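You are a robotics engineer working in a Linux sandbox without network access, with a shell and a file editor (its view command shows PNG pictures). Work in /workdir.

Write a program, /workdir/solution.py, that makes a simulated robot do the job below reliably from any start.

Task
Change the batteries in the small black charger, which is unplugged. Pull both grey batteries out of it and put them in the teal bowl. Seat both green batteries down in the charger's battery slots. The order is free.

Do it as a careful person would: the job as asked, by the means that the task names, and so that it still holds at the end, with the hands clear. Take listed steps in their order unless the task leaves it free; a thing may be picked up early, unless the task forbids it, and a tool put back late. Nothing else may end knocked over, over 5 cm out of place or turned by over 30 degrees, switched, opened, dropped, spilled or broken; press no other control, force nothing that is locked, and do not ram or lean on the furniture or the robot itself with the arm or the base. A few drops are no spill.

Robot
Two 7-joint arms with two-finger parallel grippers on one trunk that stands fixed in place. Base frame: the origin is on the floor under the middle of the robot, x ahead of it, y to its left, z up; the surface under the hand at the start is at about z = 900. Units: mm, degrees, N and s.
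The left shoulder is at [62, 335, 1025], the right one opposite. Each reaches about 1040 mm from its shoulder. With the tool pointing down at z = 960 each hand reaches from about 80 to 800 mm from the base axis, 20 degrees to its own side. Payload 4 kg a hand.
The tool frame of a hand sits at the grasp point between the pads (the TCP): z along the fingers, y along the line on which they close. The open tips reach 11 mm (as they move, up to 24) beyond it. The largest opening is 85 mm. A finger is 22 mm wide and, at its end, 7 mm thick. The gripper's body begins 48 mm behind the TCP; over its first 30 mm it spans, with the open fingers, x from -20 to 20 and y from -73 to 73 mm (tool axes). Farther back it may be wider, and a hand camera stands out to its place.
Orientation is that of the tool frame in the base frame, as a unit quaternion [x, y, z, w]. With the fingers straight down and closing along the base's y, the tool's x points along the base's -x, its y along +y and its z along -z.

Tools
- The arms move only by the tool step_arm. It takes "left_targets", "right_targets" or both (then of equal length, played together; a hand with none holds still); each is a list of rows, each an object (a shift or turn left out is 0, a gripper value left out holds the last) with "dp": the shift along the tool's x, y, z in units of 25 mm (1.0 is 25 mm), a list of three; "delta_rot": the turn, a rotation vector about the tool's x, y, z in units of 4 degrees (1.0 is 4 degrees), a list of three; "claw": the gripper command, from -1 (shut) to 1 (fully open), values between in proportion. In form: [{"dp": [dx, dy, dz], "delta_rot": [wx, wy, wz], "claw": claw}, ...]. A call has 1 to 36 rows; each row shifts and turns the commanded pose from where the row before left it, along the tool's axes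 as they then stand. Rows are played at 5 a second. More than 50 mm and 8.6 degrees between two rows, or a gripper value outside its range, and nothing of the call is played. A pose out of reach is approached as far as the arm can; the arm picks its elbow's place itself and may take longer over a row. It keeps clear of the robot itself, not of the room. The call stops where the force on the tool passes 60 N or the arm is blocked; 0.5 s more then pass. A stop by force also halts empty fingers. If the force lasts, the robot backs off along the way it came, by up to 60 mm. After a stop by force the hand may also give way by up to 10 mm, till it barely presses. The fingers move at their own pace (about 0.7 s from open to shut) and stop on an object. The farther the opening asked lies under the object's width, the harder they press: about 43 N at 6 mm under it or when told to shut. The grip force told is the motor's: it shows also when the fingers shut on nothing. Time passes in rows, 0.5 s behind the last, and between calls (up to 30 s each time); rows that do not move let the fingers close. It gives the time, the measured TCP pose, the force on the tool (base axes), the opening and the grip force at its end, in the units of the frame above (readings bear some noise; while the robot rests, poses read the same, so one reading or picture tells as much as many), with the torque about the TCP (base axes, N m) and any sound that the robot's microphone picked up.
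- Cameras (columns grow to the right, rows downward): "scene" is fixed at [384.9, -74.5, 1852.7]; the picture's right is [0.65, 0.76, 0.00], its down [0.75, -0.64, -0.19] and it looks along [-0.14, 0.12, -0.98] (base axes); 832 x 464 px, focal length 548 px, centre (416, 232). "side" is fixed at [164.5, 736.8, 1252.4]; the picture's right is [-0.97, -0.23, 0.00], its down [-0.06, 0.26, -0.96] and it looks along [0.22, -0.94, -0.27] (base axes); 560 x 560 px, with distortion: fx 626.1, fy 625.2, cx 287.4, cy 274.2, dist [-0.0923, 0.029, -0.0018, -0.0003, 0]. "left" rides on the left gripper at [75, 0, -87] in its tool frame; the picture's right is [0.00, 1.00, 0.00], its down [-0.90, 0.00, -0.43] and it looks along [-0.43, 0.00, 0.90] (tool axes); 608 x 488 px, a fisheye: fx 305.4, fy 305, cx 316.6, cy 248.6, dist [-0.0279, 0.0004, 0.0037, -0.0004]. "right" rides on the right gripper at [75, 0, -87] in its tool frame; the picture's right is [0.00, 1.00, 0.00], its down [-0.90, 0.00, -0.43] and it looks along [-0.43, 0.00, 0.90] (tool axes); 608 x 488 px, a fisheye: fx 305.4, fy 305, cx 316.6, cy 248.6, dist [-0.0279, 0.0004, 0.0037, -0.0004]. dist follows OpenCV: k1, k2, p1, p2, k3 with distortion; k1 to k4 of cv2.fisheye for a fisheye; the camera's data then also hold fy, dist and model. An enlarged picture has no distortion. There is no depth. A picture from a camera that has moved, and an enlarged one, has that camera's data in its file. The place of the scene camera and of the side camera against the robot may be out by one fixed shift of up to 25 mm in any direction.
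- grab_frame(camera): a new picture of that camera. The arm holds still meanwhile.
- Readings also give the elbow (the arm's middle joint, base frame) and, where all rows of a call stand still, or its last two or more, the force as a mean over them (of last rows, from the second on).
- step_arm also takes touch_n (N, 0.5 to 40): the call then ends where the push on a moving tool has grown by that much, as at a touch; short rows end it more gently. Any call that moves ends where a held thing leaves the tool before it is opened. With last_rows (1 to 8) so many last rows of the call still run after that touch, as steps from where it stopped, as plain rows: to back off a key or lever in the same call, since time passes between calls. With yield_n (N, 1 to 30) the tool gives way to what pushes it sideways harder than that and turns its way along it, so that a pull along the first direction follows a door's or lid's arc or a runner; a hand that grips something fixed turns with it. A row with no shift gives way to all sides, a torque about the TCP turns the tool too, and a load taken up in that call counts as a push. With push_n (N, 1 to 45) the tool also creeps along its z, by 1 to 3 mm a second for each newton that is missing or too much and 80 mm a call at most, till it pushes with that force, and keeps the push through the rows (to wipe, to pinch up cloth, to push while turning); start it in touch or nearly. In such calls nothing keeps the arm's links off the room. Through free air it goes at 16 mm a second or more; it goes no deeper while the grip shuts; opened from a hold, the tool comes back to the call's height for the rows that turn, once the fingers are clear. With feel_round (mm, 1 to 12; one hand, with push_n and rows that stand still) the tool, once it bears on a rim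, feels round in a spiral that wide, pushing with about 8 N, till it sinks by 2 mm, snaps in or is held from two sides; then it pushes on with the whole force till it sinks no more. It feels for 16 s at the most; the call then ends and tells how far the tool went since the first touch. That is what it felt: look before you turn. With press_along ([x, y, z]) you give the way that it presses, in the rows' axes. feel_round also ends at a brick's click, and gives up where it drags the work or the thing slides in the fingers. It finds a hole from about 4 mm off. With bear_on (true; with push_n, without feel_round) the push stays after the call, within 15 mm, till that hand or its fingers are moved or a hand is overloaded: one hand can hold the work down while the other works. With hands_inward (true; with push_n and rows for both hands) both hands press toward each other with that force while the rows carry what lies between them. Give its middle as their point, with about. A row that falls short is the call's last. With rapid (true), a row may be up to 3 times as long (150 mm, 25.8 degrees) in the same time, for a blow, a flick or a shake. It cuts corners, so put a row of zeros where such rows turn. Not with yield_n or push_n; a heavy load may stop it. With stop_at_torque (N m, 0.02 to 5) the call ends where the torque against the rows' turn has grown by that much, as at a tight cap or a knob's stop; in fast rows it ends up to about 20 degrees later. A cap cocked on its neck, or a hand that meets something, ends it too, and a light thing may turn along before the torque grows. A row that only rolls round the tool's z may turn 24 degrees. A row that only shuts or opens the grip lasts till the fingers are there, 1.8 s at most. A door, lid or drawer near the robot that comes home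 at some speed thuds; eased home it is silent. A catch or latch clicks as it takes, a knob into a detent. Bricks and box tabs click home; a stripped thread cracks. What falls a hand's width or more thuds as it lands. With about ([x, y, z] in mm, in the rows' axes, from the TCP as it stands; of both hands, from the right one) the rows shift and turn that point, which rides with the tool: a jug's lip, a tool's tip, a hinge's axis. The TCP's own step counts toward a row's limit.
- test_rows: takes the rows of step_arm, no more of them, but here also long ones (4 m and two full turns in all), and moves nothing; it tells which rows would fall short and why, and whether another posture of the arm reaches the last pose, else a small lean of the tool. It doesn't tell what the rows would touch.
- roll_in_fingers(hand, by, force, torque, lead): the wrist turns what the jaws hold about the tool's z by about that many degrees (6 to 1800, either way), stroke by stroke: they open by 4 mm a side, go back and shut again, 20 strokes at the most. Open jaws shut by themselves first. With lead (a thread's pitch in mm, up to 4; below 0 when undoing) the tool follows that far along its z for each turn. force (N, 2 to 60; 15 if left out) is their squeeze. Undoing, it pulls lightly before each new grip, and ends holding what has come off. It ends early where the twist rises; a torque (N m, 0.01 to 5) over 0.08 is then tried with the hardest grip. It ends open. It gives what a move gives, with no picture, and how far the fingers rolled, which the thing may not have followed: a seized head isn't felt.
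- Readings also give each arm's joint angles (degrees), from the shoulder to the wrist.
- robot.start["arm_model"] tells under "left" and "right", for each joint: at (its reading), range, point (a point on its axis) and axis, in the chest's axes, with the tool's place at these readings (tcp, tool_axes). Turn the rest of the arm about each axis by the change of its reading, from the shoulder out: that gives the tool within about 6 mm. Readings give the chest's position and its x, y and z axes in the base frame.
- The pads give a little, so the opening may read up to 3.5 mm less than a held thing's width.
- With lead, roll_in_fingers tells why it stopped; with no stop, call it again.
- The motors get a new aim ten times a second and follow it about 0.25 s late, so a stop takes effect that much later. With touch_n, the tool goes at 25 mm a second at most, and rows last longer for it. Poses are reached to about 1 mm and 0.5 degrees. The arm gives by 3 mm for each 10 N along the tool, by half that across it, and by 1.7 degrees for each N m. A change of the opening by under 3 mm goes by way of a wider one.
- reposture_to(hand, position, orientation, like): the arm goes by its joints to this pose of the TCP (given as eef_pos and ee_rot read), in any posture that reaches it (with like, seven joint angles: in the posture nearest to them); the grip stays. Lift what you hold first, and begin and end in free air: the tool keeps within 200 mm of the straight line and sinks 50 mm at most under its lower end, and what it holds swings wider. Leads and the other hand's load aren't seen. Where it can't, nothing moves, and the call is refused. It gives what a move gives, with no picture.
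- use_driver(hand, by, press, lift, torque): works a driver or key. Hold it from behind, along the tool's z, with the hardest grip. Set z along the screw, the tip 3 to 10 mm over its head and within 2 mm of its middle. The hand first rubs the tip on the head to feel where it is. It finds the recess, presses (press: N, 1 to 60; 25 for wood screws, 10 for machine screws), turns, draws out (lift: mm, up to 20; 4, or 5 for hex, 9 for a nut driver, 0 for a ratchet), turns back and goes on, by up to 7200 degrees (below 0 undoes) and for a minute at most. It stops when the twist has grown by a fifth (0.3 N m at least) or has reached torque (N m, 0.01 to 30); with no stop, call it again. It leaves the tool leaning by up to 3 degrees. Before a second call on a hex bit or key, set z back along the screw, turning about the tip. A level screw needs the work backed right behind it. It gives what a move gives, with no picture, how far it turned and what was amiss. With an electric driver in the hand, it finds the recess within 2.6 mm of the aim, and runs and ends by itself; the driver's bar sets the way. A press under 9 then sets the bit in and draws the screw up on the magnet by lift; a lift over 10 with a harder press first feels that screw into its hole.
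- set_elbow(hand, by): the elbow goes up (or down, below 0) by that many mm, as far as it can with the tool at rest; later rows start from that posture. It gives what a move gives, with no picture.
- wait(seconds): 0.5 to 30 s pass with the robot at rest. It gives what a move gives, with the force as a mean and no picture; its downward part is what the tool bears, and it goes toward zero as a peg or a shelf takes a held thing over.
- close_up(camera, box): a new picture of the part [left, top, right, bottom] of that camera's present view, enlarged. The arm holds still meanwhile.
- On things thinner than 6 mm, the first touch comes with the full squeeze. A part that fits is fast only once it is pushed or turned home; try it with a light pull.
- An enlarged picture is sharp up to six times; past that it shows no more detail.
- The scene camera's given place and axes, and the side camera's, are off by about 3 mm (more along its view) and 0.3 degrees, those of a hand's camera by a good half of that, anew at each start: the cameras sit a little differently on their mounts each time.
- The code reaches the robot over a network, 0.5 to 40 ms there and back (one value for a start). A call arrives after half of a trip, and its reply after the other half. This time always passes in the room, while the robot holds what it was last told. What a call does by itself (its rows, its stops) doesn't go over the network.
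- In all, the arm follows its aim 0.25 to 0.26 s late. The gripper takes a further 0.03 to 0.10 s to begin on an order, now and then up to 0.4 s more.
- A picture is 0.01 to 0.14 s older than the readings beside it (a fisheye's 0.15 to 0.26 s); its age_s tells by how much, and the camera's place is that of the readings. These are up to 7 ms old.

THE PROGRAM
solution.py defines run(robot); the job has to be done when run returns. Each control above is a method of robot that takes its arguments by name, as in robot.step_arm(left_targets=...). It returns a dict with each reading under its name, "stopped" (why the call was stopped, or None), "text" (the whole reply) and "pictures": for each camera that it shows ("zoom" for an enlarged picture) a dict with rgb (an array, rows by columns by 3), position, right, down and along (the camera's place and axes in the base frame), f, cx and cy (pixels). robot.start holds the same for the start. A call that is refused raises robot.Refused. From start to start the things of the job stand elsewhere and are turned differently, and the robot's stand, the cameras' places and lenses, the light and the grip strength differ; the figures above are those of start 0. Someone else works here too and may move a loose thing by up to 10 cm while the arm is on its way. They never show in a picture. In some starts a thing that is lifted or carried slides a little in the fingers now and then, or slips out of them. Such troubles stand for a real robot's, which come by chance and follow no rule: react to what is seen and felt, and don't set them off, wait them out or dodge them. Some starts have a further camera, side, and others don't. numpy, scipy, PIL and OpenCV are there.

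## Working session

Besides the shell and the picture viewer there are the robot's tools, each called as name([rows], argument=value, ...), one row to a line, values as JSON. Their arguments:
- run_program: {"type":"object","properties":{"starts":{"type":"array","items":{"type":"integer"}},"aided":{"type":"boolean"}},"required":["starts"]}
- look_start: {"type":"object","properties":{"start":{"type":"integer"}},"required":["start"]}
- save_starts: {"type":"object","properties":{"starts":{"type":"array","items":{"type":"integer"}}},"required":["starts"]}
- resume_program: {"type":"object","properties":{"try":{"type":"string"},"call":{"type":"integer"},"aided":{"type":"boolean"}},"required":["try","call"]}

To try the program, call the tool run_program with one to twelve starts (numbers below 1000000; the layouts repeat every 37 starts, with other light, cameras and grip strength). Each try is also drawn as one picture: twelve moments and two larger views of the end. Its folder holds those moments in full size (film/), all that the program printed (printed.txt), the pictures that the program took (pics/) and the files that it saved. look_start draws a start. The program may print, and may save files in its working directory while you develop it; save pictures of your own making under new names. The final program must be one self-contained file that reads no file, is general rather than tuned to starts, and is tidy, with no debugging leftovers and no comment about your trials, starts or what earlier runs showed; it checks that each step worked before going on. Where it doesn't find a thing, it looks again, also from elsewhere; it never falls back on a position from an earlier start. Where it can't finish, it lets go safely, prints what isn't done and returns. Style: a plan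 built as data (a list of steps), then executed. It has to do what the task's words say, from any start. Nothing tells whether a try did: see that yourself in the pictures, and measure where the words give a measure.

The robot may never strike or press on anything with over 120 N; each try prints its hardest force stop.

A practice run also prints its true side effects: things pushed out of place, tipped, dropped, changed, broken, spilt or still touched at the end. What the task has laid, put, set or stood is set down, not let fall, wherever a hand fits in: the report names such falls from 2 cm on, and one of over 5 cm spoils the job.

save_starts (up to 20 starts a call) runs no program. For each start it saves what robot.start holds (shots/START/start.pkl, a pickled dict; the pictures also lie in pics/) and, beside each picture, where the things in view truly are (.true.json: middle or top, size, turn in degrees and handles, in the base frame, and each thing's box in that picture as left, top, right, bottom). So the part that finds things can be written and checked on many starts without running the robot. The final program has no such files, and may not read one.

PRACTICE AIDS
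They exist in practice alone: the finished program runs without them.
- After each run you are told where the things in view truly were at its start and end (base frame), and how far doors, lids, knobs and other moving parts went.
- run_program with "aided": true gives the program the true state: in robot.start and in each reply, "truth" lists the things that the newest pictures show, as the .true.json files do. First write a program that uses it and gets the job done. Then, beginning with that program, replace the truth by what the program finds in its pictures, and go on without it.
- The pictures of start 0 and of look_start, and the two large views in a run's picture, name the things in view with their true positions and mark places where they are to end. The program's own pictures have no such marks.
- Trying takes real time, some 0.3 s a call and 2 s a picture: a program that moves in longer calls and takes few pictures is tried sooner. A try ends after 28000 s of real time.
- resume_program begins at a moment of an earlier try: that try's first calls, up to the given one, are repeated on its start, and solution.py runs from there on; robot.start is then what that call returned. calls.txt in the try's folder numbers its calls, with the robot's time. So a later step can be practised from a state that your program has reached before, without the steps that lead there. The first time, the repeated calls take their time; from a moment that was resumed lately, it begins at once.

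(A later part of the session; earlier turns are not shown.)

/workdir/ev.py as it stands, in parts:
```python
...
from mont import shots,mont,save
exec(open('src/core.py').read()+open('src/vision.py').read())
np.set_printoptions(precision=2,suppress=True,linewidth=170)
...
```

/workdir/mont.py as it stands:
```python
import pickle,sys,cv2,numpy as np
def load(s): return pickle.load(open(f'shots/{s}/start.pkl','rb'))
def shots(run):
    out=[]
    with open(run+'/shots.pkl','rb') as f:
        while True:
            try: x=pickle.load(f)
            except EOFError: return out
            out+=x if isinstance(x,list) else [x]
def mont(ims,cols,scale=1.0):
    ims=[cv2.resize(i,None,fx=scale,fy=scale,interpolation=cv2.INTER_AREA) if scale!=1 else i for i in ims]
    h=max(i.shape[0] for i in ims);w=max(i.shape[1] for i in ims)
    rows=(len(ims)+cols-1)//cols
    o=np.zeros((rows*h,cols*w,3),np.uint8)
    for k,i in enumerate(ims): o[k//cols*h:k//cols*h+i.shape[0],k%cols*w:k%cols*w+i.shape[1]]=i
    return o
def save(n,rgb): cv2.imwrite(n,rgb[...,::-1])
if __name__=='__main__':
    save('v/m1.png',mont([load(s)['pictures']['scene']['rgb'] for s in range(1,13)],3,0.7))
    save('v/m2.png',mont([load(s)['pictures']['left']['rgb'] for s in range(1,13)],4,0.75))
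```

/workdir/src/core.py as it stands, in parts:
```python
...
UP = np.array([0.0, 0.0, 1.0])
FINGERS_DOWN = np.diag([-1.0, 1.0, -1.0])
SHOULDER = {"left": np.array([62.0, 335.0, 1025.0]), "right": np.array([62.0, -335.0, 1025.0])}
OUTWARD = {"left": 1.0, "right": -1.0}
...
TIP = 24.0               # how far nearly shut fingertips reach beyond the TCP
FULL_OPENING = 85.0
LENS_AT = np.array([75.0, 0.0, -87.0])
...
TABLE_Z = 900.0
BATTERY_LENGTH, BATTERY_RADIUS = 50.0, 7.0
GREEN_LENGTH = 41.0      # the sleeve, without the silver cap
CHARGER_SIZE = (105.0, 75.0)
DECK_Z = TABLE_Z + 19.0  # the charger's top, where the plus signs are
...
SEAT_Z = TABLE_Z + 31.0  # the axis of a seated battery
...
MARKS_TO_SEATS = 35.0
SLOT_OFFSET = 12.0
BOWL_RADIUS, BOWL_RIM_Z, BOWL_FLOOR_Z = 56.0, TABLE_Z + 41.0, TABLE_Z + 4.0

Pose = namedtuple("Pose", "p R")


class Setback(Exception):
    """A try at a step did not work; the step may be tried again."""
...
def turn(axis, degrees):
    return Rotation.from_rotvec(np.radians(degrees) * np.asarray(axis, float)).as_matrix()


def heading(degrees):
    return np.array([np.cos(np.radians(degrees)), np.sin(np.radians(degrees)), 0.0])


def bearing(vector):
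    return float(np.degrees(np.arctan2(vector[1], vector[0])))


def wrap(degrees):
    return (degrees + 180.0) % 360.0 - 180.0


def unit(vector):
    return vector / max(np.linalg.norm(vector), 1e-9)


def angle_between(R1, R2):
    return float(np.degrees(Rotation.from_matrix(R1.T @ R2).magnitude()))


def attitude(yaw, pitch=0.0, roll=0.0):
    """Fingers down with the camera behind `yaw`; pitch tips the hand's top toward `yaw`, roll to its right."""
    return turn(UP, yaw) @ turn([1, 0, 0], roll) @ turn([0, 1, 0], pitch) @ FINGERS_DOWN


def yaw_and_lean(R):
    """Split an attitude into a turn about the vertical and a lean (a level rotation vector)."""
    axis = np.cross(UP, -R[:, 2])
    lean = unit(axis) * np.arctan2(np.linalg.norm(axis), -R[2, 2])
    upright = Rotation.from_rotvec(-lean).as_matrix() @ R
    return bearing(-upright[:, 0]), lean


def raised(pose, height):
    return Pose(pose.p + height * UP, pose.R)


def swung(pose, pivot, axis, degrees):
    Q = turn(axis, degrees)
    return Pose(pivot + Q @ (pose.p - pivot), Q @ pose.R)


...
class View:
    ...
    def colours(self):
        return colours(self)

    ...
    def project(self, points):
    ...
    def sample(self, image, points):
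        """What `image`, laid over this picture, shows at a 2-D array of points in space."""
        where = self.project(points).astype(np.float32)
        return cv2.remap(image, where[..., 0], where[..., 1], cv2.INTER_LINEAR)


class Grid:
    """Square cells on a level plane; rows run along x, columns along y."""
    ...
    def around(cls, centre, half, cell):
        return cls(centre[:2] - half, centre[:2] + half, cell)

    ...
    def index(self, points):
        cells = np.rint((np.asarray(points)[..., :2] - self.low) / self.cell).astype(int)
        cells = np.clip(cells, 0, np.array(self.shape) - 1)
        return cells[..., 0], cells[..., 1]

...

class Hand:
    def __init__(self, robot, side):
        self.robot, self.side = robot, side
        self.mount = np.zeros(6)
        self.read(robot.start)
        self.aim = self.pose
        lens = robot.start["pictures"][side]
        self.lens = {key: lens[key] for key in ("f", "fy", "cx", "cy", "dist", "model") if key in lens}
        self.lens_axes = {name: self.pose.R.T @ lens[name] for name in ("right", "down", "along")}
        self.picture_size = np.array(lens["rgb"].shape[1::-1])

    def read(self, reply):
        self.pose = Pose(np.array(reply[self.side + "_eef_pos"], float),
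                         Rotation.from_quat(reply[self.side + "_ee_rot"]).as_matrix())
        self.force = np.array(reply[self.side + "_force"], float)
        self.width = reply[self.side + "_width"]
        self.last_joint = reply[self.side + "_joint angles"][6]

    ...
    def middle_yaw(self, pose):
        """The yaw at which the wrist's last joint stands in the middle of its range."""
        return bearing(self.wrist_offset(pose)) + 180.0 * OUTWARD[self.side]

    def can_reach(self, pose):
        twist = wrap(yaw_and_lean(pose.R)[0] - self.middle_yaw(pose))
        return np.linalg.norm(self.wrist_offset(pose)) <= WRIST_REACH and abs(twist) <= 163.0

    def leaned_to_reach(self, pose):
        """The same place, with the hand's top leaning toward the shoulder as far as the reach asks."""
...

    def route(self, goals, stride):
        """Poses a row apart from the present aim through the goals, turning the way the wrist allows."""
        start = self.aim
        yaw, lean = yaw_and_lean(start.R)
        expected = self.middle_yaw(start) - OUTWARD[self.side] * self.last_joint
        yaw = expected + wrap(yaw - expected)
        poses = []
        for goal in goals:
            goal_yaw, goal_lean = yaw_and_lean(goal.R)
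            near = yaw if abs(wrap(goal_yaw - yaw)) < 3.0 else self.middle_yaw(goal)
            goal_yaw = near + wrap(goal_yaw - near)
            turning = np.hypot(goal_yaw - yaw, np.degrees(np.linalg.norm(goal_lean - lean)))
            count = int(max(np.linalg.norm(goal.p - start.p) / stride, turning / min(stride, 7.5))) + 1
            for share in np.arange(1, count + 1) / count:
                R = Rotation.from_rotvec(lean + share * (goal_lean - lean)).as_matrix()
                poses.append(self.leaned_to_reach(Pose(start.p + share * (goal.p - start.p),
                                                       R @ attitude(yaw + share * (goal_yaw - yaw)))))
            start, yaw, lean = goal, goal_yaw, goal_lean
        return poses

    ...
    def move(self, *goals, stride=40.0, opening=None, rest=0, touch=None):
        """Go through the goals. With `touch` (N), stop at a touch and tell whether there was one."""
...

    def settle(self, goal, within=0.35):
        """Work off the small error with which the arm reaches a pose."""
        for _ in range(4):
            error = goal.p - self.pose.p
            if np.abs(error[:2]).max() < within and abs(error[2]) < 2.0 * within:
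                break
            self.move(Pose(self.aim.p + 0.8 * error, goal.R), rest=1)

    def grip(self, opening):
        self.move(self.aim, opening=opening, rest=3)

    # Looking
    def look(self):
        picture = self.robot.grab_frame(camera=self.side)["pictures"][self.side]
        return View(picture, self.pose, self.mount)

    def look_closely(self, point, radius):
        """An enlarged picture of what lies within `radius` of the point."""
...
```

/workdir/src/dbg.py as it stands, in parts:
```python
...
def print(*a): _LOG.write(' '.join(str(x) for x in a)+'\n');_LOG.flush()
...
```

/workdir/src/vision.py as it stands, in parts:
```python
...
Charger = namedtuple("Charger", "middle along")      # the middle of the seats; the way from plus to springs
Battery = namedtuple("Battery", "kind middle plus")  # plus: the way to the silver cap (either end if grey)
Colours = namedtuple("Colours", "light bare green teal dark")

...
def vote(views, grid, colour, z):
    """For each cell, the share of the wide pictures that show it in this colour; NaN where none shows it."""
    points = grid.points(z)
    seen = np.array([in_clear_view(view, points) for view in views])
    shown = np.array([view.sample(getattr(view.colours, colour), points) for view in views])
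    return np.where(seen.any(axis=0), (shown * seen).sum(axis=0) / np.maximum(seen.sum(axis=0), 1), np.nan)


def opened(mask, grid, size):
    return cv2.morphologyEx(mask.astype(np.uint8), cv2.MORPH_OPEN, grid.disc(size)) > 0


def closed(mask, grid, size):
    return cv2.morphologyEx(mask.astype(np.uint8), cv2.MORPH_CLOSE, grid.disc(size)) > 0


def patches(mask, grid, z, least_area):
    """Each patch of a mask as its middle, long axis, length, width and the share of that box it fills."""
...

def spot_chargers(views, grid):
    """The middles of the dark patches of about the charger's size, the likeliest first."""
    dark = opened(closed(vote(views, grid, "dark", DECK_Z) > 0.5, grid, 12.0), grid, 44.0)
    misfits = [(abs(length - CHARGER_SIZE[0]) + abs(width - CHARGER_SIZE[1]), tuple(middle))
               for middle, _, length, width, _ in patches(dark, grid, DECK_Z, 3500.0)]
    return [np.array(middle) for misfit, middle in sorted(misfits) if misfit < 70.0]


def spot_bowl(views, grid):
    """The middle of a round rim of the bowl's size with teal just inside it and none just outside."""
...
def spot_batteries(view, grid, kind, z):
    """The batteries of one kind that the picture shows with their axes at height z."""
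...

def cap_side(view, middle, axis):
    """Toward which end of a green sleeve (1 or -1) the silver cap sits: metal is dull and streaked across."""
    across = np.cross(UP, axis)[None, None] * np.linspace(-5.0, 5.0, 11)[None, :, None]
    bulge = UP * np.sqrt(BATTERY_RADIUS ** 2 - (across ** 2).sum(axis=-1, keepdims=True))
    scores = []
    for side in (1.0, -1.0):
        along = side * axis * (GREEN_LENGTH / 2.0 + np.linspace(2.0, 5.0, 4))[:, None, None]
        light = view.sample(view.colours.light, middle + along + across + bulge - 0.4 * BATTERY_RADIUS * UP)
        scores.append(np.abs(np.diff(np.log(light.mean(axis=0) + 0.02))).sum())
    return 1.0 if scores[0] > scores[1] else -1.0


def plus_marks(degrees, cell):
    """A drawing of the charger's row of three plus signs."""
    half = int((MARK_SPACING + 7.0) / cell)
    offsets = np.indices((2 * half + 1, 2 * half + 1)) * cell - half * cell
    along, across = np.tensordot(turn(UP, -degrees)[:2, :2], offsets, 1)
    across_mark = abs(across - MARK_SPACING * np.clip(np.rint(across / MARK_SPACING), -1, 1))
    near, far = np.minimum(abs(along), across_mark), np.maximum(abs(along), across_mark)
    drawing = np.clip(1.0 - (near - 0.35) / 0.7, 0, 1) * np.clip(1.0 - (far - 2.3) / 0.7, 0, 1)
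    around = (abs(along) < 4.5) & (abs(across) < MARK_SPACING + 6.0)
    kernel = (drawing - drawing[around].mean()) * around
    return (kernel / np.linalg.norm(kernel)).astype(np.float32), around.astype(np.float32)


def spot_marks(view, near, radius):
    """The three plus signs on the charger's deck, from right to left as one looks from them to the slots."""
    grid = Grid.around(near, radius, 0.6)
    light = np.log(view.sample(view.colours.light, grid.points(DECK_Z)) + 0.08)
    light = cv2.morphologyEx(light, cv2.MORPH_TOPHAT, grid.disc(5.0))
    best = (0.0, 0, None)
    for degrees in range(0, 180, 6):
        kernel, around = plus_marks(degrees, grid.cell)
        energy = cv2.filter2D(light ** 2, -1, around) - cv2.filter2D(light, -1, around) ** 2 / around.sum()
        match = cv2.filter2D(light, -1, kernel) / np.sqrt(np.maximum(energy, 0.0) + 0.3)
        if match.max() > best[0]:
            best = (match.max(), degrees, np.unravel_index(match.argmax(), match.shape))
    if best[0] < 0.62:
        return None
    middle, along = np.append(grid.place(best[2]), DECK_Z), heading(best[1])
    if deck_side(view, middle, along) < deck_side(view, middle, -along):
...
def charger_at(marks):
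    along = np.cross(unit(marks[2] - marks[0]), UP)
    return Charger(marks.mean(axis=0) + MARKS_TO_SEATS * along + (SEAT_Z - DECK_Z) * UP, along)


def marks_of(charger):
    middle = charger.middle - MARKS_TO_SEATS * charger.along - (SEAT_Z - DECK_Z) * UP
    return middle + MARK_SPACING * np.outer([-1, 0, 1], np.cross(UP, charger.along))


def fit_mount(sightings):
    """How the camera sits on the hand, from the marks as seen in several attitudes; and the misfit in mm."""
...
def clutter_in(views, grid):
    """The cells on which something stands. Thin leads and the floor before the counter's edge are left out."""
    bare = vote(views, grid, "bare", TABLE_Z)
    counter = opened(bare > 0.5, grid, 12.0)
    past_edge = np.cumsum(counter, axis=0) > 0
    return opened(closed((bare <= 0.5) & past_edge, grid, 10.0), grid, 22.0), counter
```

View /workdir/v/a.png

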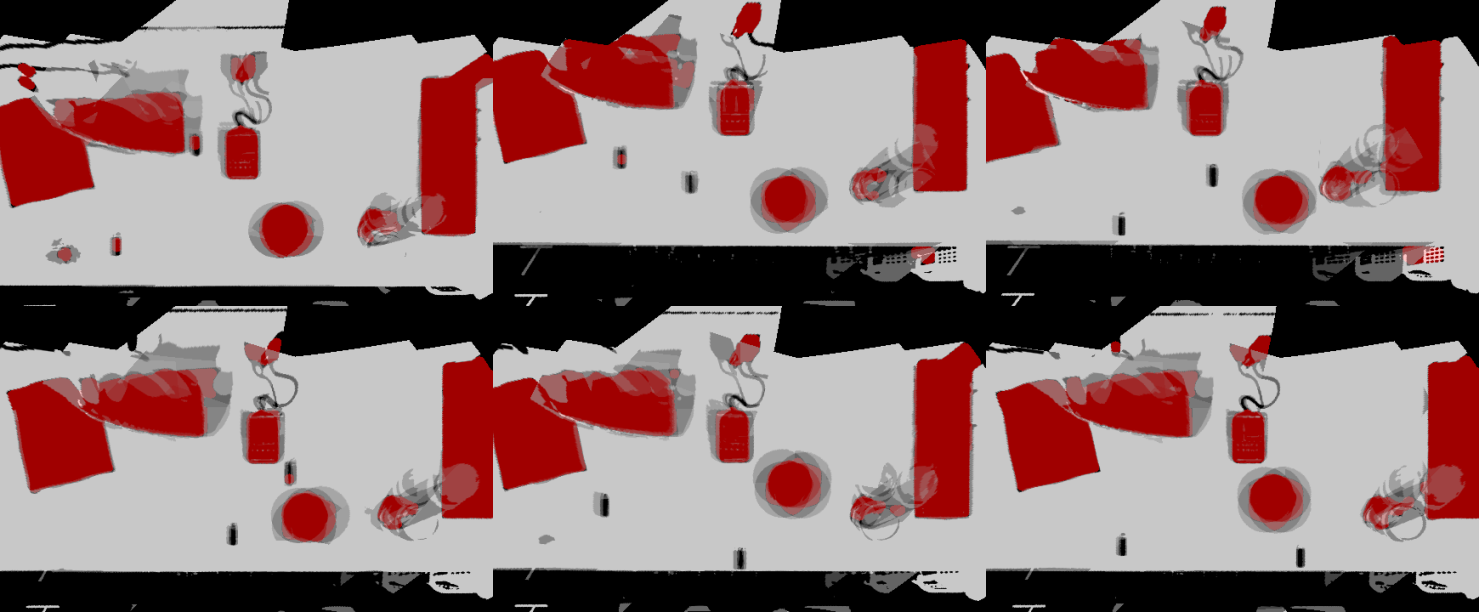

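```bash
cd /workdir && python - <<'EOF'
s=open('src/vision.py').read()
a=s.index('def cap_side');b=s.index('def plus_marks')
s=s[:a]+'''def cap_side(view, middle, axis):
    """Toward which end of a green sleeve (1 or -1) the silver cap sits: it has sharp edges, a shadow has none."""
    across = np.cross(UP, axis) * np.linspace(-10.0, 10.0, 41)[None, :, None]
    sharpness = []
    for side in (1.0, -1.0):
        along = side * axis * (GREEN_LENGTH / 2.0 + np.linspace(2.5, 6.5, 9))[:, None, None]
        light = view.sample(view.colours.light, middle + along + across + 2.0 * UP)
        sharpness.append((np.diff(np.log(light + 0.1), axis=1) ** 2).sum())
    return 1.0 if sharpness[0] > sharpness[1] else -1.0


def agreed(sightings):
    """The batteries that at least two wide pictures show in the same place, the best attested first."""
    found = []
    while sightings:
        groups = [[other for other in sightings if np.linalg.norm(other.middle - one.middle) < 13.0
                   and abs(other.plus @ one.plus) > 0.94] for one in sightings]
        group = max(groups, key=len)
        if len(group) < 2:
            break
        found.append(group[0]._replace(middle=np.mean([one.middle for one in group], axis=0)))
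        sightings = [one for one in sightings if not any(one is member for member in group)]
    return found


def spot_held(view, hold):
    """How a green battery really lies between the fingers, from the two ends of its sleeve."""
    def ridge(shift, pitch, distances):
        axis, down = turn([0, 1, 0], pitch)[:, [0, 2]].T
        return hold.middle + np.multiply.outer(shift + distances, axis) - BATTERY_RADIUS * down

    def in_room(points):
        return view.tool.p + points @ view.tool.R.T

    distances = np.arange(-45.0, 40.0, 0.2)
    band = ridge(0.0, hold.pitch, distances)[:, None] + np.outer(np.linspace(-3.0, 3.0, 7), [0, 1, 0])
    green = ndimage.binary_closing(view.sample(view.colours.green, in_room(band)).mean(axis=1) > 0.25, np.ones(40))
    runs, count = ndimage.label(green)
    if not count:
        return None
    run = distances[runs == np.bincount(runs)[1:].argmax() + 1]
    seen = view.project(in_room(ridge(0.0, hold.pitch, run[[0, -1]])))
    ends = np.array([0.0, GREEN_LENGTH]) - BATTERY_LENGTH / 2.0
    shift, pitch = least_squares(lambda v: (view.project(in_room(ridge(*v, ends))) - seen).ravel(),
                                 [0.0, hold.pitch]).x
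    if abs(pitch - hold.pitch) > 20.0:
        return None
    return Hold(hold.middle + shift * turn([0, 1, 0], pitch)[:, 0], pitch)


def greys_in_bowl(view, bowl):
    """How many batteries' worth of grey covers the bowl's floor."""
    grid = Grid.around(bowl, 44.0, 1.0)
    points = grid.points(BOWL_FLOOR_Z + BATTERY_RADIUS)
    grey = (view.sample(view.colours.teal + view.colours.green, points) < 0.5) & (view.sample(view.colours.light, points) < 0.6)
    grey = opened(grey & (np.linalg.norm((points - bowl)[..., :2], axis=-1) < 43.0), grid, 7.0)
    return grey.sum() / (2.0 * BATTERY_RADIUS * BATTERY_LENGTH)


'''+s[b:]
s=s.replace('''Colours = namedtuple''','''Hold = namedtuple("Hold", "middle pitch")            # a battery between the fingers, in the tool's axes
Colours = namedtuple''')
s=s.replace('''    """The middles of the dark patches of about the charger's size, the likeliest first."""
    dark = opened(closed(vote(views, grid, "dark", DECK_Z) > 0.5, grid, 12.0), grid, 44.0)
    misfits = [(abs(length - CHARGER_SIZE[0]) + abs(width - CHARGER_SIZE[1]), tuple(middle))
               for middle, _, length, width, _ in patches(dark, grid, DECK_Z, 3500.0)]
    return [np.array(middle) for misfit, middle in sorted(misfits) if misfit < 70.0]
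''','''    """Roughly where the charger is: the dark patch that is nearest to it in size."""
    dark = opened(closed(vote(views, grid, "dark", DECK_Z) > 0.5, grid, 12.0), grid, 44.0)
    found = [(abs(length - CHARGER_SIZE[0]) + abs(width - CHARGER_SIZE[1]), middle, axis)
             for middle, axis, length, width, _ in patches(dark, grid, SEAT_Z, 3500.0)]
    misfit, middle, axis = min(found, key=lambda one: one[0], default=(np.inf, None, None))
    return Charger(middle, axis if axis[0] > 0 else -axis) if misfit < 70.0 else None
''').replace('def spot_chargers','def spot_charger')
open('src/vision.py','w').write(s)

s=open('src/core.py').read()
s=s.replace('''def raised(pose, height):
    return Pose(pose.p + height * UP, pose.R)
''','''def shifted(pose, shift):
    return Pose(pose.p + shift, pose.R)


def raised(pose, height):
    return shifted(pose, height * UP)


def backed(pose, distance):
    return shifted(pose, -distance * pose.R[:, 2])


def level_distance(a, b):
    return float(np.linalg.norm((a - b)[:2]))
''')
s=s.replace('''class Hand:
''','''def tip_length(opening):
    """How far the fingertips reach beyond the TCP; they draw back as they open."""
    return np.sqrt(57.0 ** 2 - (opening / 2.0 - 6.1) ** 2) - 33.0


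def tips_below(R, opening):
    """How far the lowest point of the fingertips, whose corners are round, lies below the TCP."""
    x, y, z = R[2]
    return -z * (tip_length(opening) - 4.0) + 7.0 * abs(x) + (opening / 2.0 + 7.0) * abs(y) + 4.0 * np.hypot(x, z)


def hand_spheres(opening):
    """The hand as spheres (x, y, z, radius) in the tool's axes; the first four are the fingers."""
    half = opening / 2.0
    pairs = [(0, half + 7, 14, 11), (0, half + 8, -5, 13), (0, half + 15, -24, 18), (0, 42, -48, 19),
             (0, 52, -70, 19), (55, 25, -150, 25)]
    singles = [(0, 0, -70, 35), (0, 0, -110, 40), (82, 0, -100, 22), (55, 0, -115, 12), (-45, 0, -103, 25)]
    wrist = [(0, 0, z, 48) for z in (-160, -210, -260, -310)]
    return np.array([(x, sign * y, z, r) for x, y, z, r in pairs for sign in (1, -1)] + singles + wrist, float)


class Hand:
''')
s=s.replace('''        self.mount = np.zeros(6)
        self.read(robot.start)''','''        self.mount = np.zeros(6)
        self.calibrated = False
        self.read(robot.start)''')
s=s.replace('''    def settle(self, goal, within=0.35):
        """Work off the small error with which the arm reaches a pose."""
        for _ in range(4):
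            error = goal.p - self.pose.p
            if np.abs(error[:2]).max() < within and abs(error[2]) < 2.0 * within:
                break
            self.move(Pose(self.aim.p + 0.8 * error, goal.R), rest=1)

    def grip(self, opening):
        self.move(self.aim, opening=opening, rest=3)
''','''    def settle(self, goal):
        """Go to a pose close by and work off the small error with which the arm reaches it."""
        for _ in range(4):
            error = goal.p - self.pose.p
            if np.abs(error[:2]).max() < 0.5 and abs(error[2]) < 1.2 and angle_between(self.aim.R, goal.R) < 0.5:
                break
            share = 1.0 if np.linalg.norm(error) > 2.0 else 0.8
            self.move(Pose(self.aim.p + share * error, goal.R), stride=10.0, rest=1)

    def feel(self, shift, force):
        """Creep by the shift; tell whether the hand met the force on the way."""
        return self.move(shifted(self.aim, shift), stride=2.0, rest=1, touch=force)

    def grip(self, opening):
        self.move(self.aim, opening=opening, rest=3)

    def let_go(self):
        """Open just enough; a smaller change would go by way of a wide opening."""
        self.grip(min(self.width + 3.8, FULL_OPENING))
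''')
s=s.replace("SLOT_OFFSET = 12.0\n","SLOT_OFFSET = 12.0       # from the charger's middle line to a slot\nRIM_OFFSET = 28.0        # and to the rim beside it\n")
open('src/core.py','w').write(s)
EOF
cat > src/job.py <<'EOF'


# ---------------------------------------------------------------- the counter

def seat(charger, slot):
    """The middle of a battery seated in the right (-1) or left (1) slot."""
    return charger.middle + slot * SLOT_OFFSET * np.cross(UP, charger.along)


def distance_to_box(points, middle, along, half_length, half_width):
    offsets = points[..., :2] - middle[:2]
    return np.hypot(np.maximum(abs(offsets @ along[:2]) - half_length, 0.0),
                    np.maximum(abs(offsets @ np.cross(UP, along)[:2]) - half_width, 0.0))


class Counter:
    """What a set of wide pictures shows on the counter. All that is not part of the job is taken to be tall."""

    GRID = Grid((180.0, -560.0), (900.0, 600.0), 2.0)

    def __init__(self, views):
        grid = self.GRID
        self.charger = spot_charger(views, grid)
        self.bowl = spot_bowl(views, grid)
        self.loose = [battery for kind in ("green", "grey") for battery in agreed(
            [one for view in views for one in spot_batteries(view, grid, kind, TABLE_Z + BATTERY_RADIUS)])]
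        clutter, counter = clutter_in(views, grid)
        for _, distance, _ in self.low_things(grid.points(TABLE_Z)):
            clutter &= distance > 10.0
        clutter = opened(clutter, grid, 22.0)
        self.from_clutter = grid.cell * (ndimage.distance_transform_edt(~clutter) - ndimage.distance_transform_edt(clutter))
        self.bare_around = grid.cell * ndimage.distance_transform_edt(counter)

    def low_things(self, points):
        """Each thing of the job, with the level distance from the points to it and the height of its top."""
        if self.charger is not None:
            body = self.charger.middle - 7.0 * self.charger.along
            yield "charger", distance_to_box(points, body, self.charger.along, 43.0, 28.0) - 10.0, SEAT_Z + 9.0
        if self.bowl is not None:
            yield "bowl", np.linalg.norm(points[..., :2] - self.bowl[:2], axis=-1) - BOWL_RADIUS, BOWL_RIM_Z
        for battery in self.loose:
            distance = distance_to_box(points, battery.middle, battery.plus, 18.0, 0.0) - BATTERY_RADIUS
            yield battery, distance, battery.middle[2] + BATTERY_RADIUS

    def clearance(self, poses, opening, but=(), carrying=False):
        """The least gap between the hand in these poses and all things but the given ones."""
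        spheres = hand_spheres(opening)
        if carrying:
            spheres = np.vstack([[(x, 0, 20, 9) for x in (-20, 0, 20)], spheres])
        points = np.array([pose.p + spheres[:, :3] @ pose.R.T for pose in poses])
        gaps = [(points[..., 2] - TABLE_Z - spheres[:, 3])[:, spheres[:, 2] < -10.0]]
        for thing, distance, top in [(None, self.from_clutter[self.GRID.index(points)], CLUTTER_TOP), *self.low_things(points)]:
            if not any(thing is other or (isinstance(thing, str) and thing == other) for other in but):
                above = points[..., 2] - top
                outside = np.hypot(np.maximum(distance, 0.0), np.maximum(above, 0.0))
                gaps.append(outside + np.minimum(np.maximum(distance, above), 0.0) - spheres[:, 3])
        return float(min(gap.min() for gap in gaps))

    def under(self, point):
        """The thing of the job in or on which a battery at this place lies, if any."""
        return next((thing for thing, distance, _ in self.low_things(point)
                     if isinstance(thing, str) and distance < 0.0), None)

    def forget(self, battery):
        self.loose = [other for other in self.loose if other is not battery]

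    def free_places(self, near):
        """Places with bare counter all round, the nearest first."""
        points = self.GRID.points(TABLE_Z + BATTERY_RADIUS)[::10, ::10]
        free = self.bare_around[::10, ::10] > 60.0
        for _, distance, _ in self.low_things(points):
            free &= distance > 55.0
        return sorted(points[free], key=lambda point: level_distance(point, near))


# ---------------------------------------------------------------- choosing how to go about a thing

Way = namedtuple("Way", "cost hand pose detail")
Grip = namedtuple("Grip", "opening width hold")   # before and after shutting; no hold for a grip that only shifts


def tightness(gap):
    return 3.0 * max(0.0, 14.0 - gap)


def cheapest(ways, purpose):
    way = min(ways, key=lambda one: one.cost, default=None)
    if way is None:
        raise Setback(f"no hand reaches {purpose}")
    return way


def holding(middle, R, hold):
    """The hand's pose in this attitude that puts the held battery's middle at this place."""
    return Pose(middle - R @ hold.middle, R)


def grips_on(battery):
    """Poses that take a lying battery, each with its grip and how awkward it is."""
    yaw, floor = bearing(battery.plus), battery.middle[2] - BATTERY_RADIUS
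    for end, pitch, roll in itertools.product((180.0, 0.0), (0, 8, -8, 15, -15, 30, -30, 45, -45), (0, 6, -6)):
        R = attitude(yaw + end, pitch, roll)
        hold = Hold(np.array([GRIP_OFFSET * np.cos(np.radians(pitch)), 0.0, 0.0]), float(pitch))
        rise = floor + 2.6 - (holding(battery.middle, R, hold).p[2] - tips_below(R, 2.0 * BATTERY_RADIUS + 6.0))
        hold.middle[2] = rise / -R[2, 2]
        useful = abs(pitch) <= 15 and (battery.kind == "grey" or (end == 180.0 and pitch >= -8))
        yield holding(battery.middle, R, hold), Grip(26.0, 2.0 * BATTERY_RADIUS, hold if useful else None), abs(pitch) + 2 * abs(roll)
    for side, pitch in itertools.product((90.0, -90.0), (0, 12, -12, 24, -24, 36)):
        R = attitude(yaw + side, pitch)
        over_axis = tips_below(R, BATTERY_LENGTH) + 2.0 - BATTERY_RADIUS
        pose = Pose(battery.middle + R[:, 2] * over_axis / R[2, 2], R)
        yield pose, Grip(BATTERY_LENGTH + 16.0, BATTERY_LENGTH, None), 10 + abs(pitch)


def laying_pose(charger, slot, hold, roll):
    """The hand's pose with the battery's plus end on the slot's floor, a little short of its contact."""
    level = holding(seat(charger, slot), attitude(bearing(charger.along), hold.pitch, roll), hold)
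    return shifted(tipped_up(level, charger, slot, LAYING_TILT), LAYING_GAP * charger.along)


def tipped_up(pose, charger, slot, degrees):
    foot = seat(charger, slot) - BATTERY_LENGTH / 2.0 * charger.along - BATTERY_RADIUS * UP
    return swung(pose, foot, np.cross(charger.along, UP), degrees)


def pulling_poses(charger, slot, pitch, lean):
    """The hand's pose on a seated battery, and the pose after it has rocked outward over the rim."""
    R = attitude(bearing(charger.along), pitch, -slot * lean)
    on = holding(seat(charger, slot), R, Hold(np.array([0.0, 0.0, TIP - 3.5]), pitch))
    return on, rocked(on, charger, slot)


def rocked(pose, charger, slot):
    rim = charger.middle + slot * RIM_OFFSET * np.cross(UP, charger.along) - 4.0 * UP
    return swung(pose, rim, -slot * charger.along, ROCKING)


# ---------------------------------------------------------------- the job

class Job:
    def __init__(self, robot):
        self.hands = [Hand(robot, side) for side in ("left", "right")]
        self.hand = None          # the hand at work
        self.grip = None          # its grip on a battery, if it has one
        self.counter = None
        self.stale = True
        self.surveys = 0
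        self.slots = {-1: "grey", 1: "grey"}

    # Getting about

    def use(self, hand):
        if self.hand is not None and self.hand is not hand:
            self.park(self.hand)
        self.hand = hand

    def park(self, hand):
        outward = OUTWARD[hand.side]
        self.travel(Pose(np.array([270.0, 420.0 * outward, 1150.0]), attitude(50.0 * outward)), 0.0, hand)

    def travel(self, goal, opening=None, hand=None):
        """Up, across and down to the goal, no higher than the things on the way ask."""
        hand = hand or self.hand
        start = hand.aim
        for height in np.arange(min(start.p[2], goal.p[2]), CLUTTER_TOP + 80.0, 10.0):
            up, over = (raised(pose, max(0.0, height - pose.p[2])) for pose in (start, goal))
            if self.counter is not None and self.counter.clearance(
                    [up, *hand.route([over], 15.0, up)], max(hand.width, opening or 0.0), carrying=self.grip is not None) >= 12.0:
                break
        goals = [pose for pose, before in ((up, start), (over, None), (goal, over))
                 if before is None or abs(pose.p[2] - before.p[2]) > 0.5]
        hand.move(*goals, stride=25.0 if self.grip else 40.0, opening=opening, rest=2)
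        self.check_grip()

    def check_grip(self):
        if self.grip is not None and not -3.6 < self.hand.width - self.grip.width < 2.5:
            raise Setback("there is no battery between the fingers")

    def vantage(self, hand, point, height, yaw, ahead):
        """A pose with the camera `height` above the point, which lies `ahead` of it toward the fingers."""
        R = attitude(yaw)
        pose = Pose(point + height * UP - ahead * heading(yaw) - R @ LENS_AT, R)
        while self.counter.clearance([hand.leaned_to_reach(pose)], 26.0, carrying=True) < 12.0:
            pose = raised(pose, 10.0)
        return hand.leaned_to_reach(pose)

    def hover(self, point, height, ahead, yaw=None):
        """Bring the camera over a point, turned as near to `yaw` (or to its present turn) as the wrist allows."""
        hand = self.hand
        yaw = yaw_and_lean(hand.aim.R)[0] if yaw is None else yaw
        middle = hand.middle_yaw(Pose(point, FINGERS_DOWN))
        self.travel(self.vantage(hand, point, height, middle + np.clip(wrap(yaw - middle), -152.0, 152.0), ahead))

    def nearer_hand(self, point):
        def distance(hand):
            return level_distance(SHOULDER[hand.side], point) - (120.0 if hand is self.hand else 0.0)
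        return min(self.hands, key=distance)

    # Finding things

    def survey(self):
        """Look over the whole counter with both hands, each time from somewhat different places."""
        shift = SURVEY_SHIFTS[self.surveys % len(SURVEY_SHIFTS)]
        if not self.surveys:
            for hand in sorted(self.hands, key=lambda one: -one.pose.p[1] * OUTWARD[one.side]):
                self.park(hand)
        self.surveys += 1
        views = []
        for hand in sorted(self.hands, key=lambda one: one is not self.hand):
            self.use(hand)
            for x, y, yaw in SURVEY_POSES[hand.side]:
                self.travel(Pose(np.array([x, y, 1130.0]) + shift, attitude(yaw, -8.0)), 0.0)
                views.append(hand.look())
        known, self.counter = self.counter, Counter(views)
        for name in ("charger", "bowl"):
            if getattr(self.counter, name) is None:
                raise Setback(f"the {name} is not to be seen")
        if known is not None and known.charger is not None:
            middle, along = self.counter.charger
            self.counter.charger = Charger(middle, along if along @ known.charger.along > 0 else -along)
        self.stale = False

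    def see_charger(self, view=None):
        """Fix the charger's place from where the hand is. Tell how far it is from where it was thought to be."""
        known = self.counter.charger
        view = view or self.hand.look_closely(known.middle - 15.0 * known.along, 58.0)
        marks = spot_marks(view, marks_of(known)[1], 32.0)
        if marks is None:
            return np.inf
        self.counter.charger = charger_at(marks)
        return max(level_distance(seat(known, slot), seat(self.counter.charger, slot)) for slot in (-1, 1))

    def find_charger(self):
        """Look for the charger in a wide ring round its last place."""
        near = marks_of(self.counter.charger)[1]
        self.hover(near, 215.0, 20.0, bearing(self.counter.charger.along))
        marks = spot_marks(self.hand.look_closely(near, 150.0), near, 150.0)
        if marks is None:
            self.stale = True
            raise Setback("the charger is not where it was")
        self.counter.charger = charger_at(marks)

    def face_charger(self):
        """Hover over the charger and return a close picture of it, by which its place has been fixed."""
        for _ in range(3):
            charger = self.counter.charger
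            self.hover(marks_of(charger)[1], 165.0, 20.0, bearing(charger.along))
            view = self.hand.look_closely(charger.middle - 15.0 * charger.along, 62.0)
            moved = self.see_charger(view)
            if moved < 12.0:
                return view
            if moved == np.inf:
                self.find_charger()
        raise Setback("the charger does not stay in sight")

    def calibrate(self, hand):
        """Learn how this hand's camera sits by looking at the plus signs from several sides."""
        self.use(hand)
        if hand.calibrated:
            return
        self.find_charger()
        sightings = []
        for turned, height, ahead in ((0.0, 205.0, 40.0), (0.0, 150.0, 35.0), (90.0, 165.0, 5.0), (180.0, 165.0, -5.0)):
            near = marks_of(self.counter.charger)[1]
            self.hover(near, height, ahead, bearing(self.counter.charger.along) + turned * OUTWARD[hand.side])
            view = hand.look_closely(near, 50.0)
            marks = spot_marks(view, near, 30.0)
            if marks is not None:
                sightings.append((view, marks))
        mount, misfit = fit_mount(sightings) if len(sightings) >= 3 else (None, np.inf)
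        if misfit > 0.9:
            raise Setback(f"the {hand.side} camera's pictures of the charger do not agree")
        hand.mount, hand.calibrated = mount, True

    def see_bowl(self):
        """Fix the bowl's place from where the hand is. Return the picture, or None if it does not show the bowl."""
        view = self.hand.look()
        bowl = spot_bowl([view], Grid.around(self.counter.bowl, 190.0, 1.5))
        if bowl is None:
            return None
        self.counter.bowl = bowl
        return view

    def find_bowl(self):
        self.hover(self.counter.bowl, 240.0, 20.0)
        if self.see_bowl() is None:
            self.stale = True
            raise Setback("the bowl is not where it was")

    def count_greys(self):
        self.use(self.nearer_hand(self.counter.bowl))
        self.find_bowl()
        self.hover(self.counter.bowl, 200.0, 10.0)
        area = greys_in_bowl(self.hand.look_closely(self.counter.bowl, 75.0), self.counter.bowl)
        return int(area > 0.55) + int(area > 1.5)

    def see_battery(self, known, radius):
        """The battery as a close picture shows it within `radius` of its last place, or None."""
        view = self.hand.look_closely(known.middle, radius + 35.0)
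        found = spot_batteries(view, Grid.around(known.middle, radius + 35.0, 0.5), known.kind, known.middle[2])
        found = [one for one in found if self.counter.under(one.middle) == self.counter.under(known.middle)]
        battery = min(found, key=lambda one: level_distance(one.middle, known.middle), default=None)
        if battery is not None:
            self.counter.forget(known)
            self.counter.loose.append(battery)
        return battery

    def find_battery(self, kind):
        """A battery of this kind that lies about, as seen from close above."""
        def wanted(battery):
            return battery.kind == kind and self.counter.under(battery.middle) not in ("charger", "bowl")

        known = next(filter(wanted, self.counter.loose), None)
        if known is None:
            self.stale = True
            raise Setback(f"no loose {kind} battery is to be seen")
        self.use(self.nearer_hand(known.middle))
        for height, radius in ((170.0, 25.0), (240.0, 115.0), (170.0, 25.0)):
            self.hover(known.middle, height, 10.0)
            battery = self.see_battery(known, radius)
            if battery is not None and radius < 50.0:
                return battery
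            known = battery or known
        self.counter.forget(known)
        raise Setback(f"the {kind} battery is not where it was")

    # Picking up and setting down

    def choose_grip(self, battery, hands):
        """The best grip that serves what comes next; where there is no room for it, one to shift the battery."""
        ways = []
        for hand, (pose, grip, awkwardness) in itertools.product(hands, grips_on(battery)):
            approach = [pose, backed(pose, 20.0), backed(pose, 40.0)]
            if not all(map(hand.can_reach, approach)):
                continue
            onward = grip.hold is not None and self.reaches_goal(hand, battery.kind, grip.hold)
            cost = 0.3 * awkwardness + (0.0 if onward else 25.0) + (0.0 if hand is self.hand else 3.0)
            cost += tightness(self.counter.clearance(approach, grip.opening, but=(battery, self.counter.under(battery.middle))))
            ways.append(Way(cost, hand, pose, grip if onward else grip._replace(hold=None)))
        return cheapest(ways, f"the {battery.kind} battery")

    def reaches_goal(self, hand, kind, hold):
        if kind == "grey":
            return any(True for _ in self.ways_into_bowl(hand, hold, 0))
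        return all(hand.can_reach(laying_pose(self.counter.charger, slot, hold, -5.0 * slot)) for slot in (-1, 1))

    def pick_up(self, kind):
        """Take a loose battery in a grip fit for its goal, first shifting it to open ground if it lies hemmed in."""
        for _ in range(3):
            battery = self.find_battery(kind)
            way = self.choose_grip(battery, self.hands)
            if kind == "green" and way.detail.hold is not None:
                self.calibrate(way.hand)
            self.use(way.hand)
            self.take(battery, way)
            if self.grip.hold is not None:
                return
            self.set_down(battery)
        raise Setback(f"the {kind} battery cannot be brought into a good grip")

    def take(self, battery, way):
        hand, grip = self.hand, way.detail
        self.travel(backed(way.pose, 38.0), grip.opening)
        seen = self.see_battery(battery, 15.0)
        if seen is None or level_distance(seen.middle, battery.middle) > 10.0 or abs(seen.plus @ battery.plus) < 0.97:
            raise Setback(f"the {battery.kind} battery has moved")
        if battery.kind == "green" and seen.plus @ battery.plus < 0.0:
            raise Setback("the pictures do not agree on the battery's plus end")
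        twist = wrap(2.0 * (bearing(seen.plus) - bearing(battery.plus))) / 2.0
        pose = swung(shifted(way.pose, seen.middle - battery.middle), seen.middle, UP, twist)
        hand.settle(backed(pose, 38.0))
        touched = hand.move(shifted(hand.aim, pose.p - hand.pose.p), stride=5.0, rest=1, touch=4.0)
        if touched and np.linalg.norm(hand.pose.p - pose.p) > 3.0:
            raise Setback("the hand met something on its way to the battery")
        if grip.hold is not None:
            grip.hold.middle[2] += (pose.p - hand.pose.p) @ pose.R[:, 2]
        hand.grip(0.0)
        self.grip = grip
        self.counter.forget(seen)
        hand.move(backed(hand.aim, 25.0), stride=8.0, rest=1)
        self.check_grip()

    def set_down(self, battery=None):
        """Lay what the hand holds on a free part of the counter."""
        hand = self.hand
        R = hand.aim.R if self.grip.hold is None else attitude(yaw_and_lean(hand.aim.R)[0], self.grip.hold.pitch)
        offset = (tips_below(R, self.grip.width) + 2.5 - BATTERY_RADIUS) / R[2, 2] * R[:, 2]
        for place in self.counter.free_places(hand.pose.p):
            pose = Pose(place + offset, R)
            roomy = self.counter.from_clutter[Counter.GRID.index(place)] > 125.0
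            if roomy and hand.can_reach(pose) and self.counter.clearance([pose], self.grip.opening) > 14.0:
                break
        else:
            raise Setback("there is no free place for the battery")
        self.travel(raised(pose, 16.0))
        hand.feel(-24.0 * UP, 3.0)
        self.release()
        if battery is not None:
            self.counter.loose.insert(0, battery._replace(middle=place))

    def release(self):
        self.grip = None
        self.hand.let_go()
        self.hand.move(backed(self.hand.aim, 24.0), stride=6.0)

    # The bowl

    def ways_into_bowl(self, hand, hold, side):
        for yaw in range(-180, 180, 15):
            spot = self.counter.bowl + BATTERY_RADIUS * UP + side * 12.0 * heading(yaw + 90.0)
            upright = holding(spot, attitude(yaw, hold.pitch), hold)
            R = hand.leaned_to_reach(raised(upright, 80.0)).R
            R = swung(Pose(spot, R), spot, unit(np.cross(UP, SHOULDER[hand.side] - spot)), 2.0).R if R is not upright.R and angle_between(R, upright.R) > 0.1 else R
            pose = holding(spot, R, hold)
            lean = np.degrees(np.arccos(-R[2, 2]))
            if lean < 27.0 and hand.can_reach(pose) and hand.can_reach(raised(pose, 70.0)):
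                gap = self.counter.clearance([pose, raised(pose, 40.0)], 20.0, but=("bowl", *self.counter.loose))
                cost = tightness(gap - 8.0) + 0.3 * angle_between(R, upright.R) + 0.04 * abs(wrap(yaw - bearing(self.counter.charger.along)))
                yield Way(cost, hand, pose, None)

    def put_in_bowl(self, side):
        hand = self.hand
        for _ in range(4):
            known = self.counter.bowl
            pose = cheapest(self.ways_into_bowl(hand, self.grip.hold, side), "the bowl").pose
            self.travel(raised(pose, 62.0))
            if self.see_bowl() is None:
                self.find_bowl()
            if level_distance(known, self.counter.bowl) < 8.0:
                break
        else:
            raise Setback("the bowl does not stay in its place")
        pose = shifted(pose, self.counter.bowl - known)
        if hand.move(raised(pose, 55.0), raised(pose, 20.0), stride=5.0, touch=4.0):
            raise Setback("the hand met something on its way into the bowl")
        hand.feel(-26.0 * UP, 3.0)
        self.check_grip()
        self.release()
        hand.move(raised(hand.aim, 30.0))

    # The charger

    def choose_pull(self, slots, kind):
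        ways = []
        for hand, slot, pitch in itertools.product(self.hands, slots, (0.0, -5.0, -10.0, -15.0, -20.0)):
            lean = 7.0 if self.slots[-slot] else -5.0
            on, out = pulling_poses(self.counter.charger, slot, pitch, lean)
            hold = Hold(np.array([0.0, 0.0, TIP - 3.5]), pitch)
            if all(map(hand.can_reach, (on, raised(on, 30.0), raised(out, 25.0)))) and self.reaches_goal(hand, kind, hold):
                cost = tightness(self.counter.clearance([on, out], 16.0, but=("charger",))) - 0.5 * pitch
                if kind == "grey":
                    cost += cheapest(self.ways_into_bowl(hand, hold, 0), "the bowl").cost
                ways.append(Way(cost + (0.0 if hand is self.hand else 2.0), hand, on, (slot, lean, hold)))
        return cheapest(ways, "the charger")

    def pull(self, slots, kind):
        """Pull the battery out of one of these slots. One finger bears on the rim and so holds the charger down."""
        way = self.choose_pull(slots, kind)
        hand, (slot, lean, hold) = way.hand, way.detail
        self.calibrate(hand)
        self.face_charger()
        self.travel(raised(pulling_poses(self.counter.charger, slot, hold.pitch, lean)[0], 18.0), 16.0)
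        if self.see_charger() > 5.0:
            raise Setback("the charger has moved")
        charger = self.counter.charger
        on = pulling_poses(charger, slot, hold.pitch, lean)[0]
        hand.settle(raised(on, 18.0))
        hand.feel(-25.0 * UP, 4.0)
        if hand.pose.p[2] - on.p[2] > 4.0:
            raise Setback("the fingers did not get down beside the battery")
        hand.grip(0.0)
        if hand.width < 5.0:
            self.slots[slot] = None
            raise Setback("the slot is empty")
        self.grip = Grip(16.0, 2.0 * BATTERY_RADIUS, hold)
        pressed = raised(hand.aim, -3.0)
        hand.move(pressed, rest=1)
        hand.move(rocked(pressed, charger, slot), stride=2.0)
        hand.move(raised(hand.aim, 22.0), stride=6.0, rest=2)
        self.check_grip()
        self.slots[slot] = None
        self.see_charger()
        return slot

    def lay_in(self, slot):
        """Lay the green battery in the slot, plus end first, so that its flat end rests on the spring."""
        hand = self.hand
        roll = -5.0 * slot if self.slots[-slot] else 0.0
        for height in (48.0, 16.0):
            for _ in range(3):
                goal = raised(laying_pose(self.counter.charger, slot, self.grip.hold, roll), height)
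                self.travel(goal) if height > 20.0 else hand.move(goal, stride=10.0, rest=2)
                view = hand.look_closely(hand.pose.p + hand.pose.R @ [18.0, 0.0, 30.0], 60.0)
                moved = self.see_charger(view)
                if moved < 6.0:
                    break
                if height < 20.0:
                    raise Setback("the charger has moved")
                if moved == np.inf:
                    self.find_charger()
            hold = spot_held(view, self.grip.hold)
            if hold is None:
                raise Setback("the battery does not lie well between the fingers")
            self.grip = self.grip._replace(hold=hold)
        charger = self.counter.charger
        pose = laying_pose(charger, slot, self.grip.hold, roll)
        hand.settle(raised(pose, 16.0))
        hand.feel(-22.0 * UP, 3.0)
        self.check_grip()
        if hand.pose.p[2] - pose.p[2] > 3.5:
            raise Setback("the battery did not get down into the slot")
        eased = raised(hand.aim, 0.7)
        home = shifted(eased, -(LAYING_GAP + 0.5) * charger.along)
        hand.move(eased, home, stride=2.0, rest=1)
        hand.move(raised(tipped_up(home, charger, slot, -5.0), -1.5), stride=2.0, rest=1)
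        self.slots[slot] = "green"
        self.release()

    def press(self, point, force):
        """Press on a battery with the shut fingertips; tell how far its top stands above that of a seated one."""
        hand, along = self.hand, self.counter.charger.along
        for pitch in (0.0, -5.0, -10.0, -15.0, -20.0):
            R = attitude(bearing(along), pitch)
            tips = point + BATTERY_RADIUS * UP + (4.0 * along if pitch else 0.0)
            pose = Pose(np.append((tips - TIP * R[:, 2])[:2], tips[2] + tips_below(R, 0.0) + 0.3), R)
            if hand.can_reach(raised(pose, 15.0)):
                break
        hand.move(raised(pose, 11.0), stride=20.0, opening=0.0, rest=3 if hand.width > 1.0 else 0)
        hand.settle(raised(pose, 11.0))
        hand.feel(-(15.0 + 1.5 * force) * UP, force)
        proud = hand.pose.p[2] - pose.p[2]
        hand.move(raised(hand.aim, 10.0), stride=10.0)
        return proud

    def green_in(self, slot, view):
        charger = self.counter.charger
        found = spot_batteries(view, Grid.around(charger.middle, 50.0, 0.4), "green", SEAT_Z + 1.0)
        return next((one for one in found if slot * (one.middle - charger.middle) @ np.cross(UP, charger.along) > 0), None)

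    def press_home(self, slot):
        """Press the flat end down its spring, and feel at both ends that the battery is down."""
        battery = self.green_in(slot, self.face_charger())
        if battery is None:
            raise Setback("the green battery is not in its slot")
        charger = self.counter.charger
        across = np.cross(UP, charger.along)
        aside = (battery.middle - seat(charger, slot)) @ across
        middle = seat(charger, slot) + aside * across
        flat_end = self.press(middle + 8.0 * charger.along, 13.0)
        plus_end = self.press(middle - 13.0 * charger.along, 6.0)
        print("DBG press", round(aside, 1), round(flat_end, 1), round(plus_end, 1))
        if max(flat_end, plus_end) > 1.5 or abs(aside) > 4.0:
            raise Setback("the green battery is not down in its slot")
        self.slots[slot] = "seated"

    # Steps

    def remove_grey(self, keep):
        """Bring a grey battery from the charger to the bowl, unless only `keep` are left in it."""
        slots = [slot for slot, content in self.slots.items() if content == "grey"]
        if len(slots) > keep:
            self.pull(slots, "grey")
            self.put_in_bowl(-1 if keep else 1)

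    def gather_greys(self):
        """See that both grey batteries are in the bowl, and fetch any that is not."""
        for _ in range(3):
            count = self.count_greys()
            if count == 2:
                return
            self.pick_up("grey")
            self.put_in_bowl(1 if count else -1)
        raise Setback("the bowl does not hold both grey batteries")

    def fill_slot(self, slot):
        if self.slots[slot] == "seated":
            return
        if self.slots[slot] == "grey":
            raise Setback("the slot still holds a grey battery")
        if self.slots[slot] == "green":
            self.pull([slot], "green")
        else:
            self.pick_up("green")
        self.lay_in(slot)
        self.press_home(slot)

    def inspect(self):
        """Look once more at the charger and into the bowl."""
        view = self.face_charger()
        for slot in self.slots:
            battery = self.green_in(slot, view)
            if battery is None or level_distance(battery.middle, seat(self.counter.charger, slot)) > 6.0:
                raise Setback("a green battery is not in its slot")
        if self.count_greys() < 2:
            raise Setback("the bowl does not hold both grey batteries")

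    def withdraw(self):
        if self.hand is not None:
            self.park(self.hand)

    def recover(self):
        """After a setback: lay down what is still held, and get clear."""
        hand = self.hand
        if self.grip is not None and hand.width < self.grip.width - 3.6:
            self.grip, self.stale = None, True
        hand.move(backed(hand.aim, 30.0), stride=8.0)
        if self.grip is not None:
            self.stale = True
            self.set_down()


Step = namedtuple("Step", "aim action arguments")

PLAN = [
    Step("pull the first grey battery out and put it in the bowl", Job.remove_grey, (1,)),
    Step("pull the second grey battery out and put it in the bowl", Job.remove_grey, (0,)),
    Step("see both grey batteries in the bowl", Job.gather_greys, ()),
    Step("seat a green battery in the left slot", Job.fill_slot, (1,)),
    Step("seat a green battery in the right slot", Job.fill_slot, (-1,)),
    Step("check the charger and the bowl", Job.inspect, ()),
    Step("take the hands away", Job.withdraw, ()),
]


def carry_out(job, step, troubles):
    """Try a step until it works; return the last trouble if it never does."""
    for _ in range(TRIES):
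        try:
            if job.stale and step.action is not Job.withdraw:
                job.survey()
            step.action(job, *step.arguments)
            return None
        except troubles as error:
            trouble = error
            print(f"{step.aim}: {trouble}")
        try:
            job.recover()
        except troubles as error:
            print(f"getting clear: {error}")
    return trouble


def run(robot):
    job = Job(robot)
    for step in PLAN:
        trouble = carry_out(job, step, (Setback, robot.Refused))
        if trouble is not None:
            print(f"Not done: {step.aim} ({trouble}).")
EOF
python - <<'EOF'
s=open('/workdir/src/core.py').read()
s=s.replace('''    def route(self, goals, stride):
        """Poses a row apart from the present aim through the goals, turning the way the wrist allows."""
        start = self.aim
        yaw, lean = yaw_and_lean(start.R)
        expected = self.middle_yaw(start) - OUTWARD[self.side] * self.last_joint''','''    def route(self, goals, stride, start=None):
        """Poses a row apart from the present aim through the goals, turning the way the wrist allows."""
        start = start or self.aim
        yaw, lean = yaw_and_lean(start.R)
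        expected = self.middle_yaw(start) - OUTWARD[self.side] * self.last_joint''')
s=s.replace('''
Pose = namedtuple''','''CLUTTER_TOP = TABLE_Z + 160.0

# The way of working
GRIP_OFFSET = 4.0        # a battery is held this far from its middle, toward the flat end
ROCKING = 18.0           # the hand rocks this far over the rim to lift a battery off its contacts
LAYING_TILT = 15.0
LAYING_GAP = 4.5
TRIES = 5
SURVEY_POSES = {"left": [(340, 360, 40), (500, 330, 30), (520, 110, 0), (340, 110, 0)],
                "right": [(340, -220, -25), (500, -210, -10), (520, -40, 0), (340, -40, 0)]}
SURVEY_SHIFTS = np.array([(0.0, 0.0, 0.0), (35.0, 25.0, 0.0), (-30.0, 45.0, -15.0)])

Pose = namedtuple''',1)
open('/workdir/src/core.py','w').write(s)
EOF
grep -n "def attitude" -A3 src/core.py; python -c "
from mont import *
import numpy as np
P=np.array([[*load(s)['left_eef_pos'],*load(s)['right_eef_pos']] for s in range(37)]);print(P.min(0),P.max(0))
print({tuple(load(s)[k]) for s in range(37) for k in('left_ee_rot','right_ee_rot')})"
```

```text
85:def attitude(yaw, pitch=0.0, roll=0.0):
86-    """Fingers down with the camera behind `yaw`; pitch tips the hand's top toward `yaw`, roll to its right."""
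87-    return turn(UP, yaw) @ turn([1, 0, 0], roll) @ turn([0, 1, 0], pitch) @ FINGERS_DOWN
88-
[ 303.    98.6 1132.1  332.7 -239.7 1132. ] [ 440.6  291.3 1232.3  454.9  -45.3 1218.6]
{(0.0, 1.0, -0.001, 0.001), (0.0, 1.0, 0.001, 0.0), (0.0, 1.0, 0.001, 0.001), (0.0, 1.0, 0.0, 0.0), (-0.001, 1.0, -0.002, -0.001), (-0.001, 1.0, -0.001, 0.0), (-0.001, 1.0, 0.0, 0.0), (0.0, 1.0, 0.0, 0.001), (-0.001, 1.0, 0.0, 0.001), (0.001, 1.0, 0.001, 0.001)}
```

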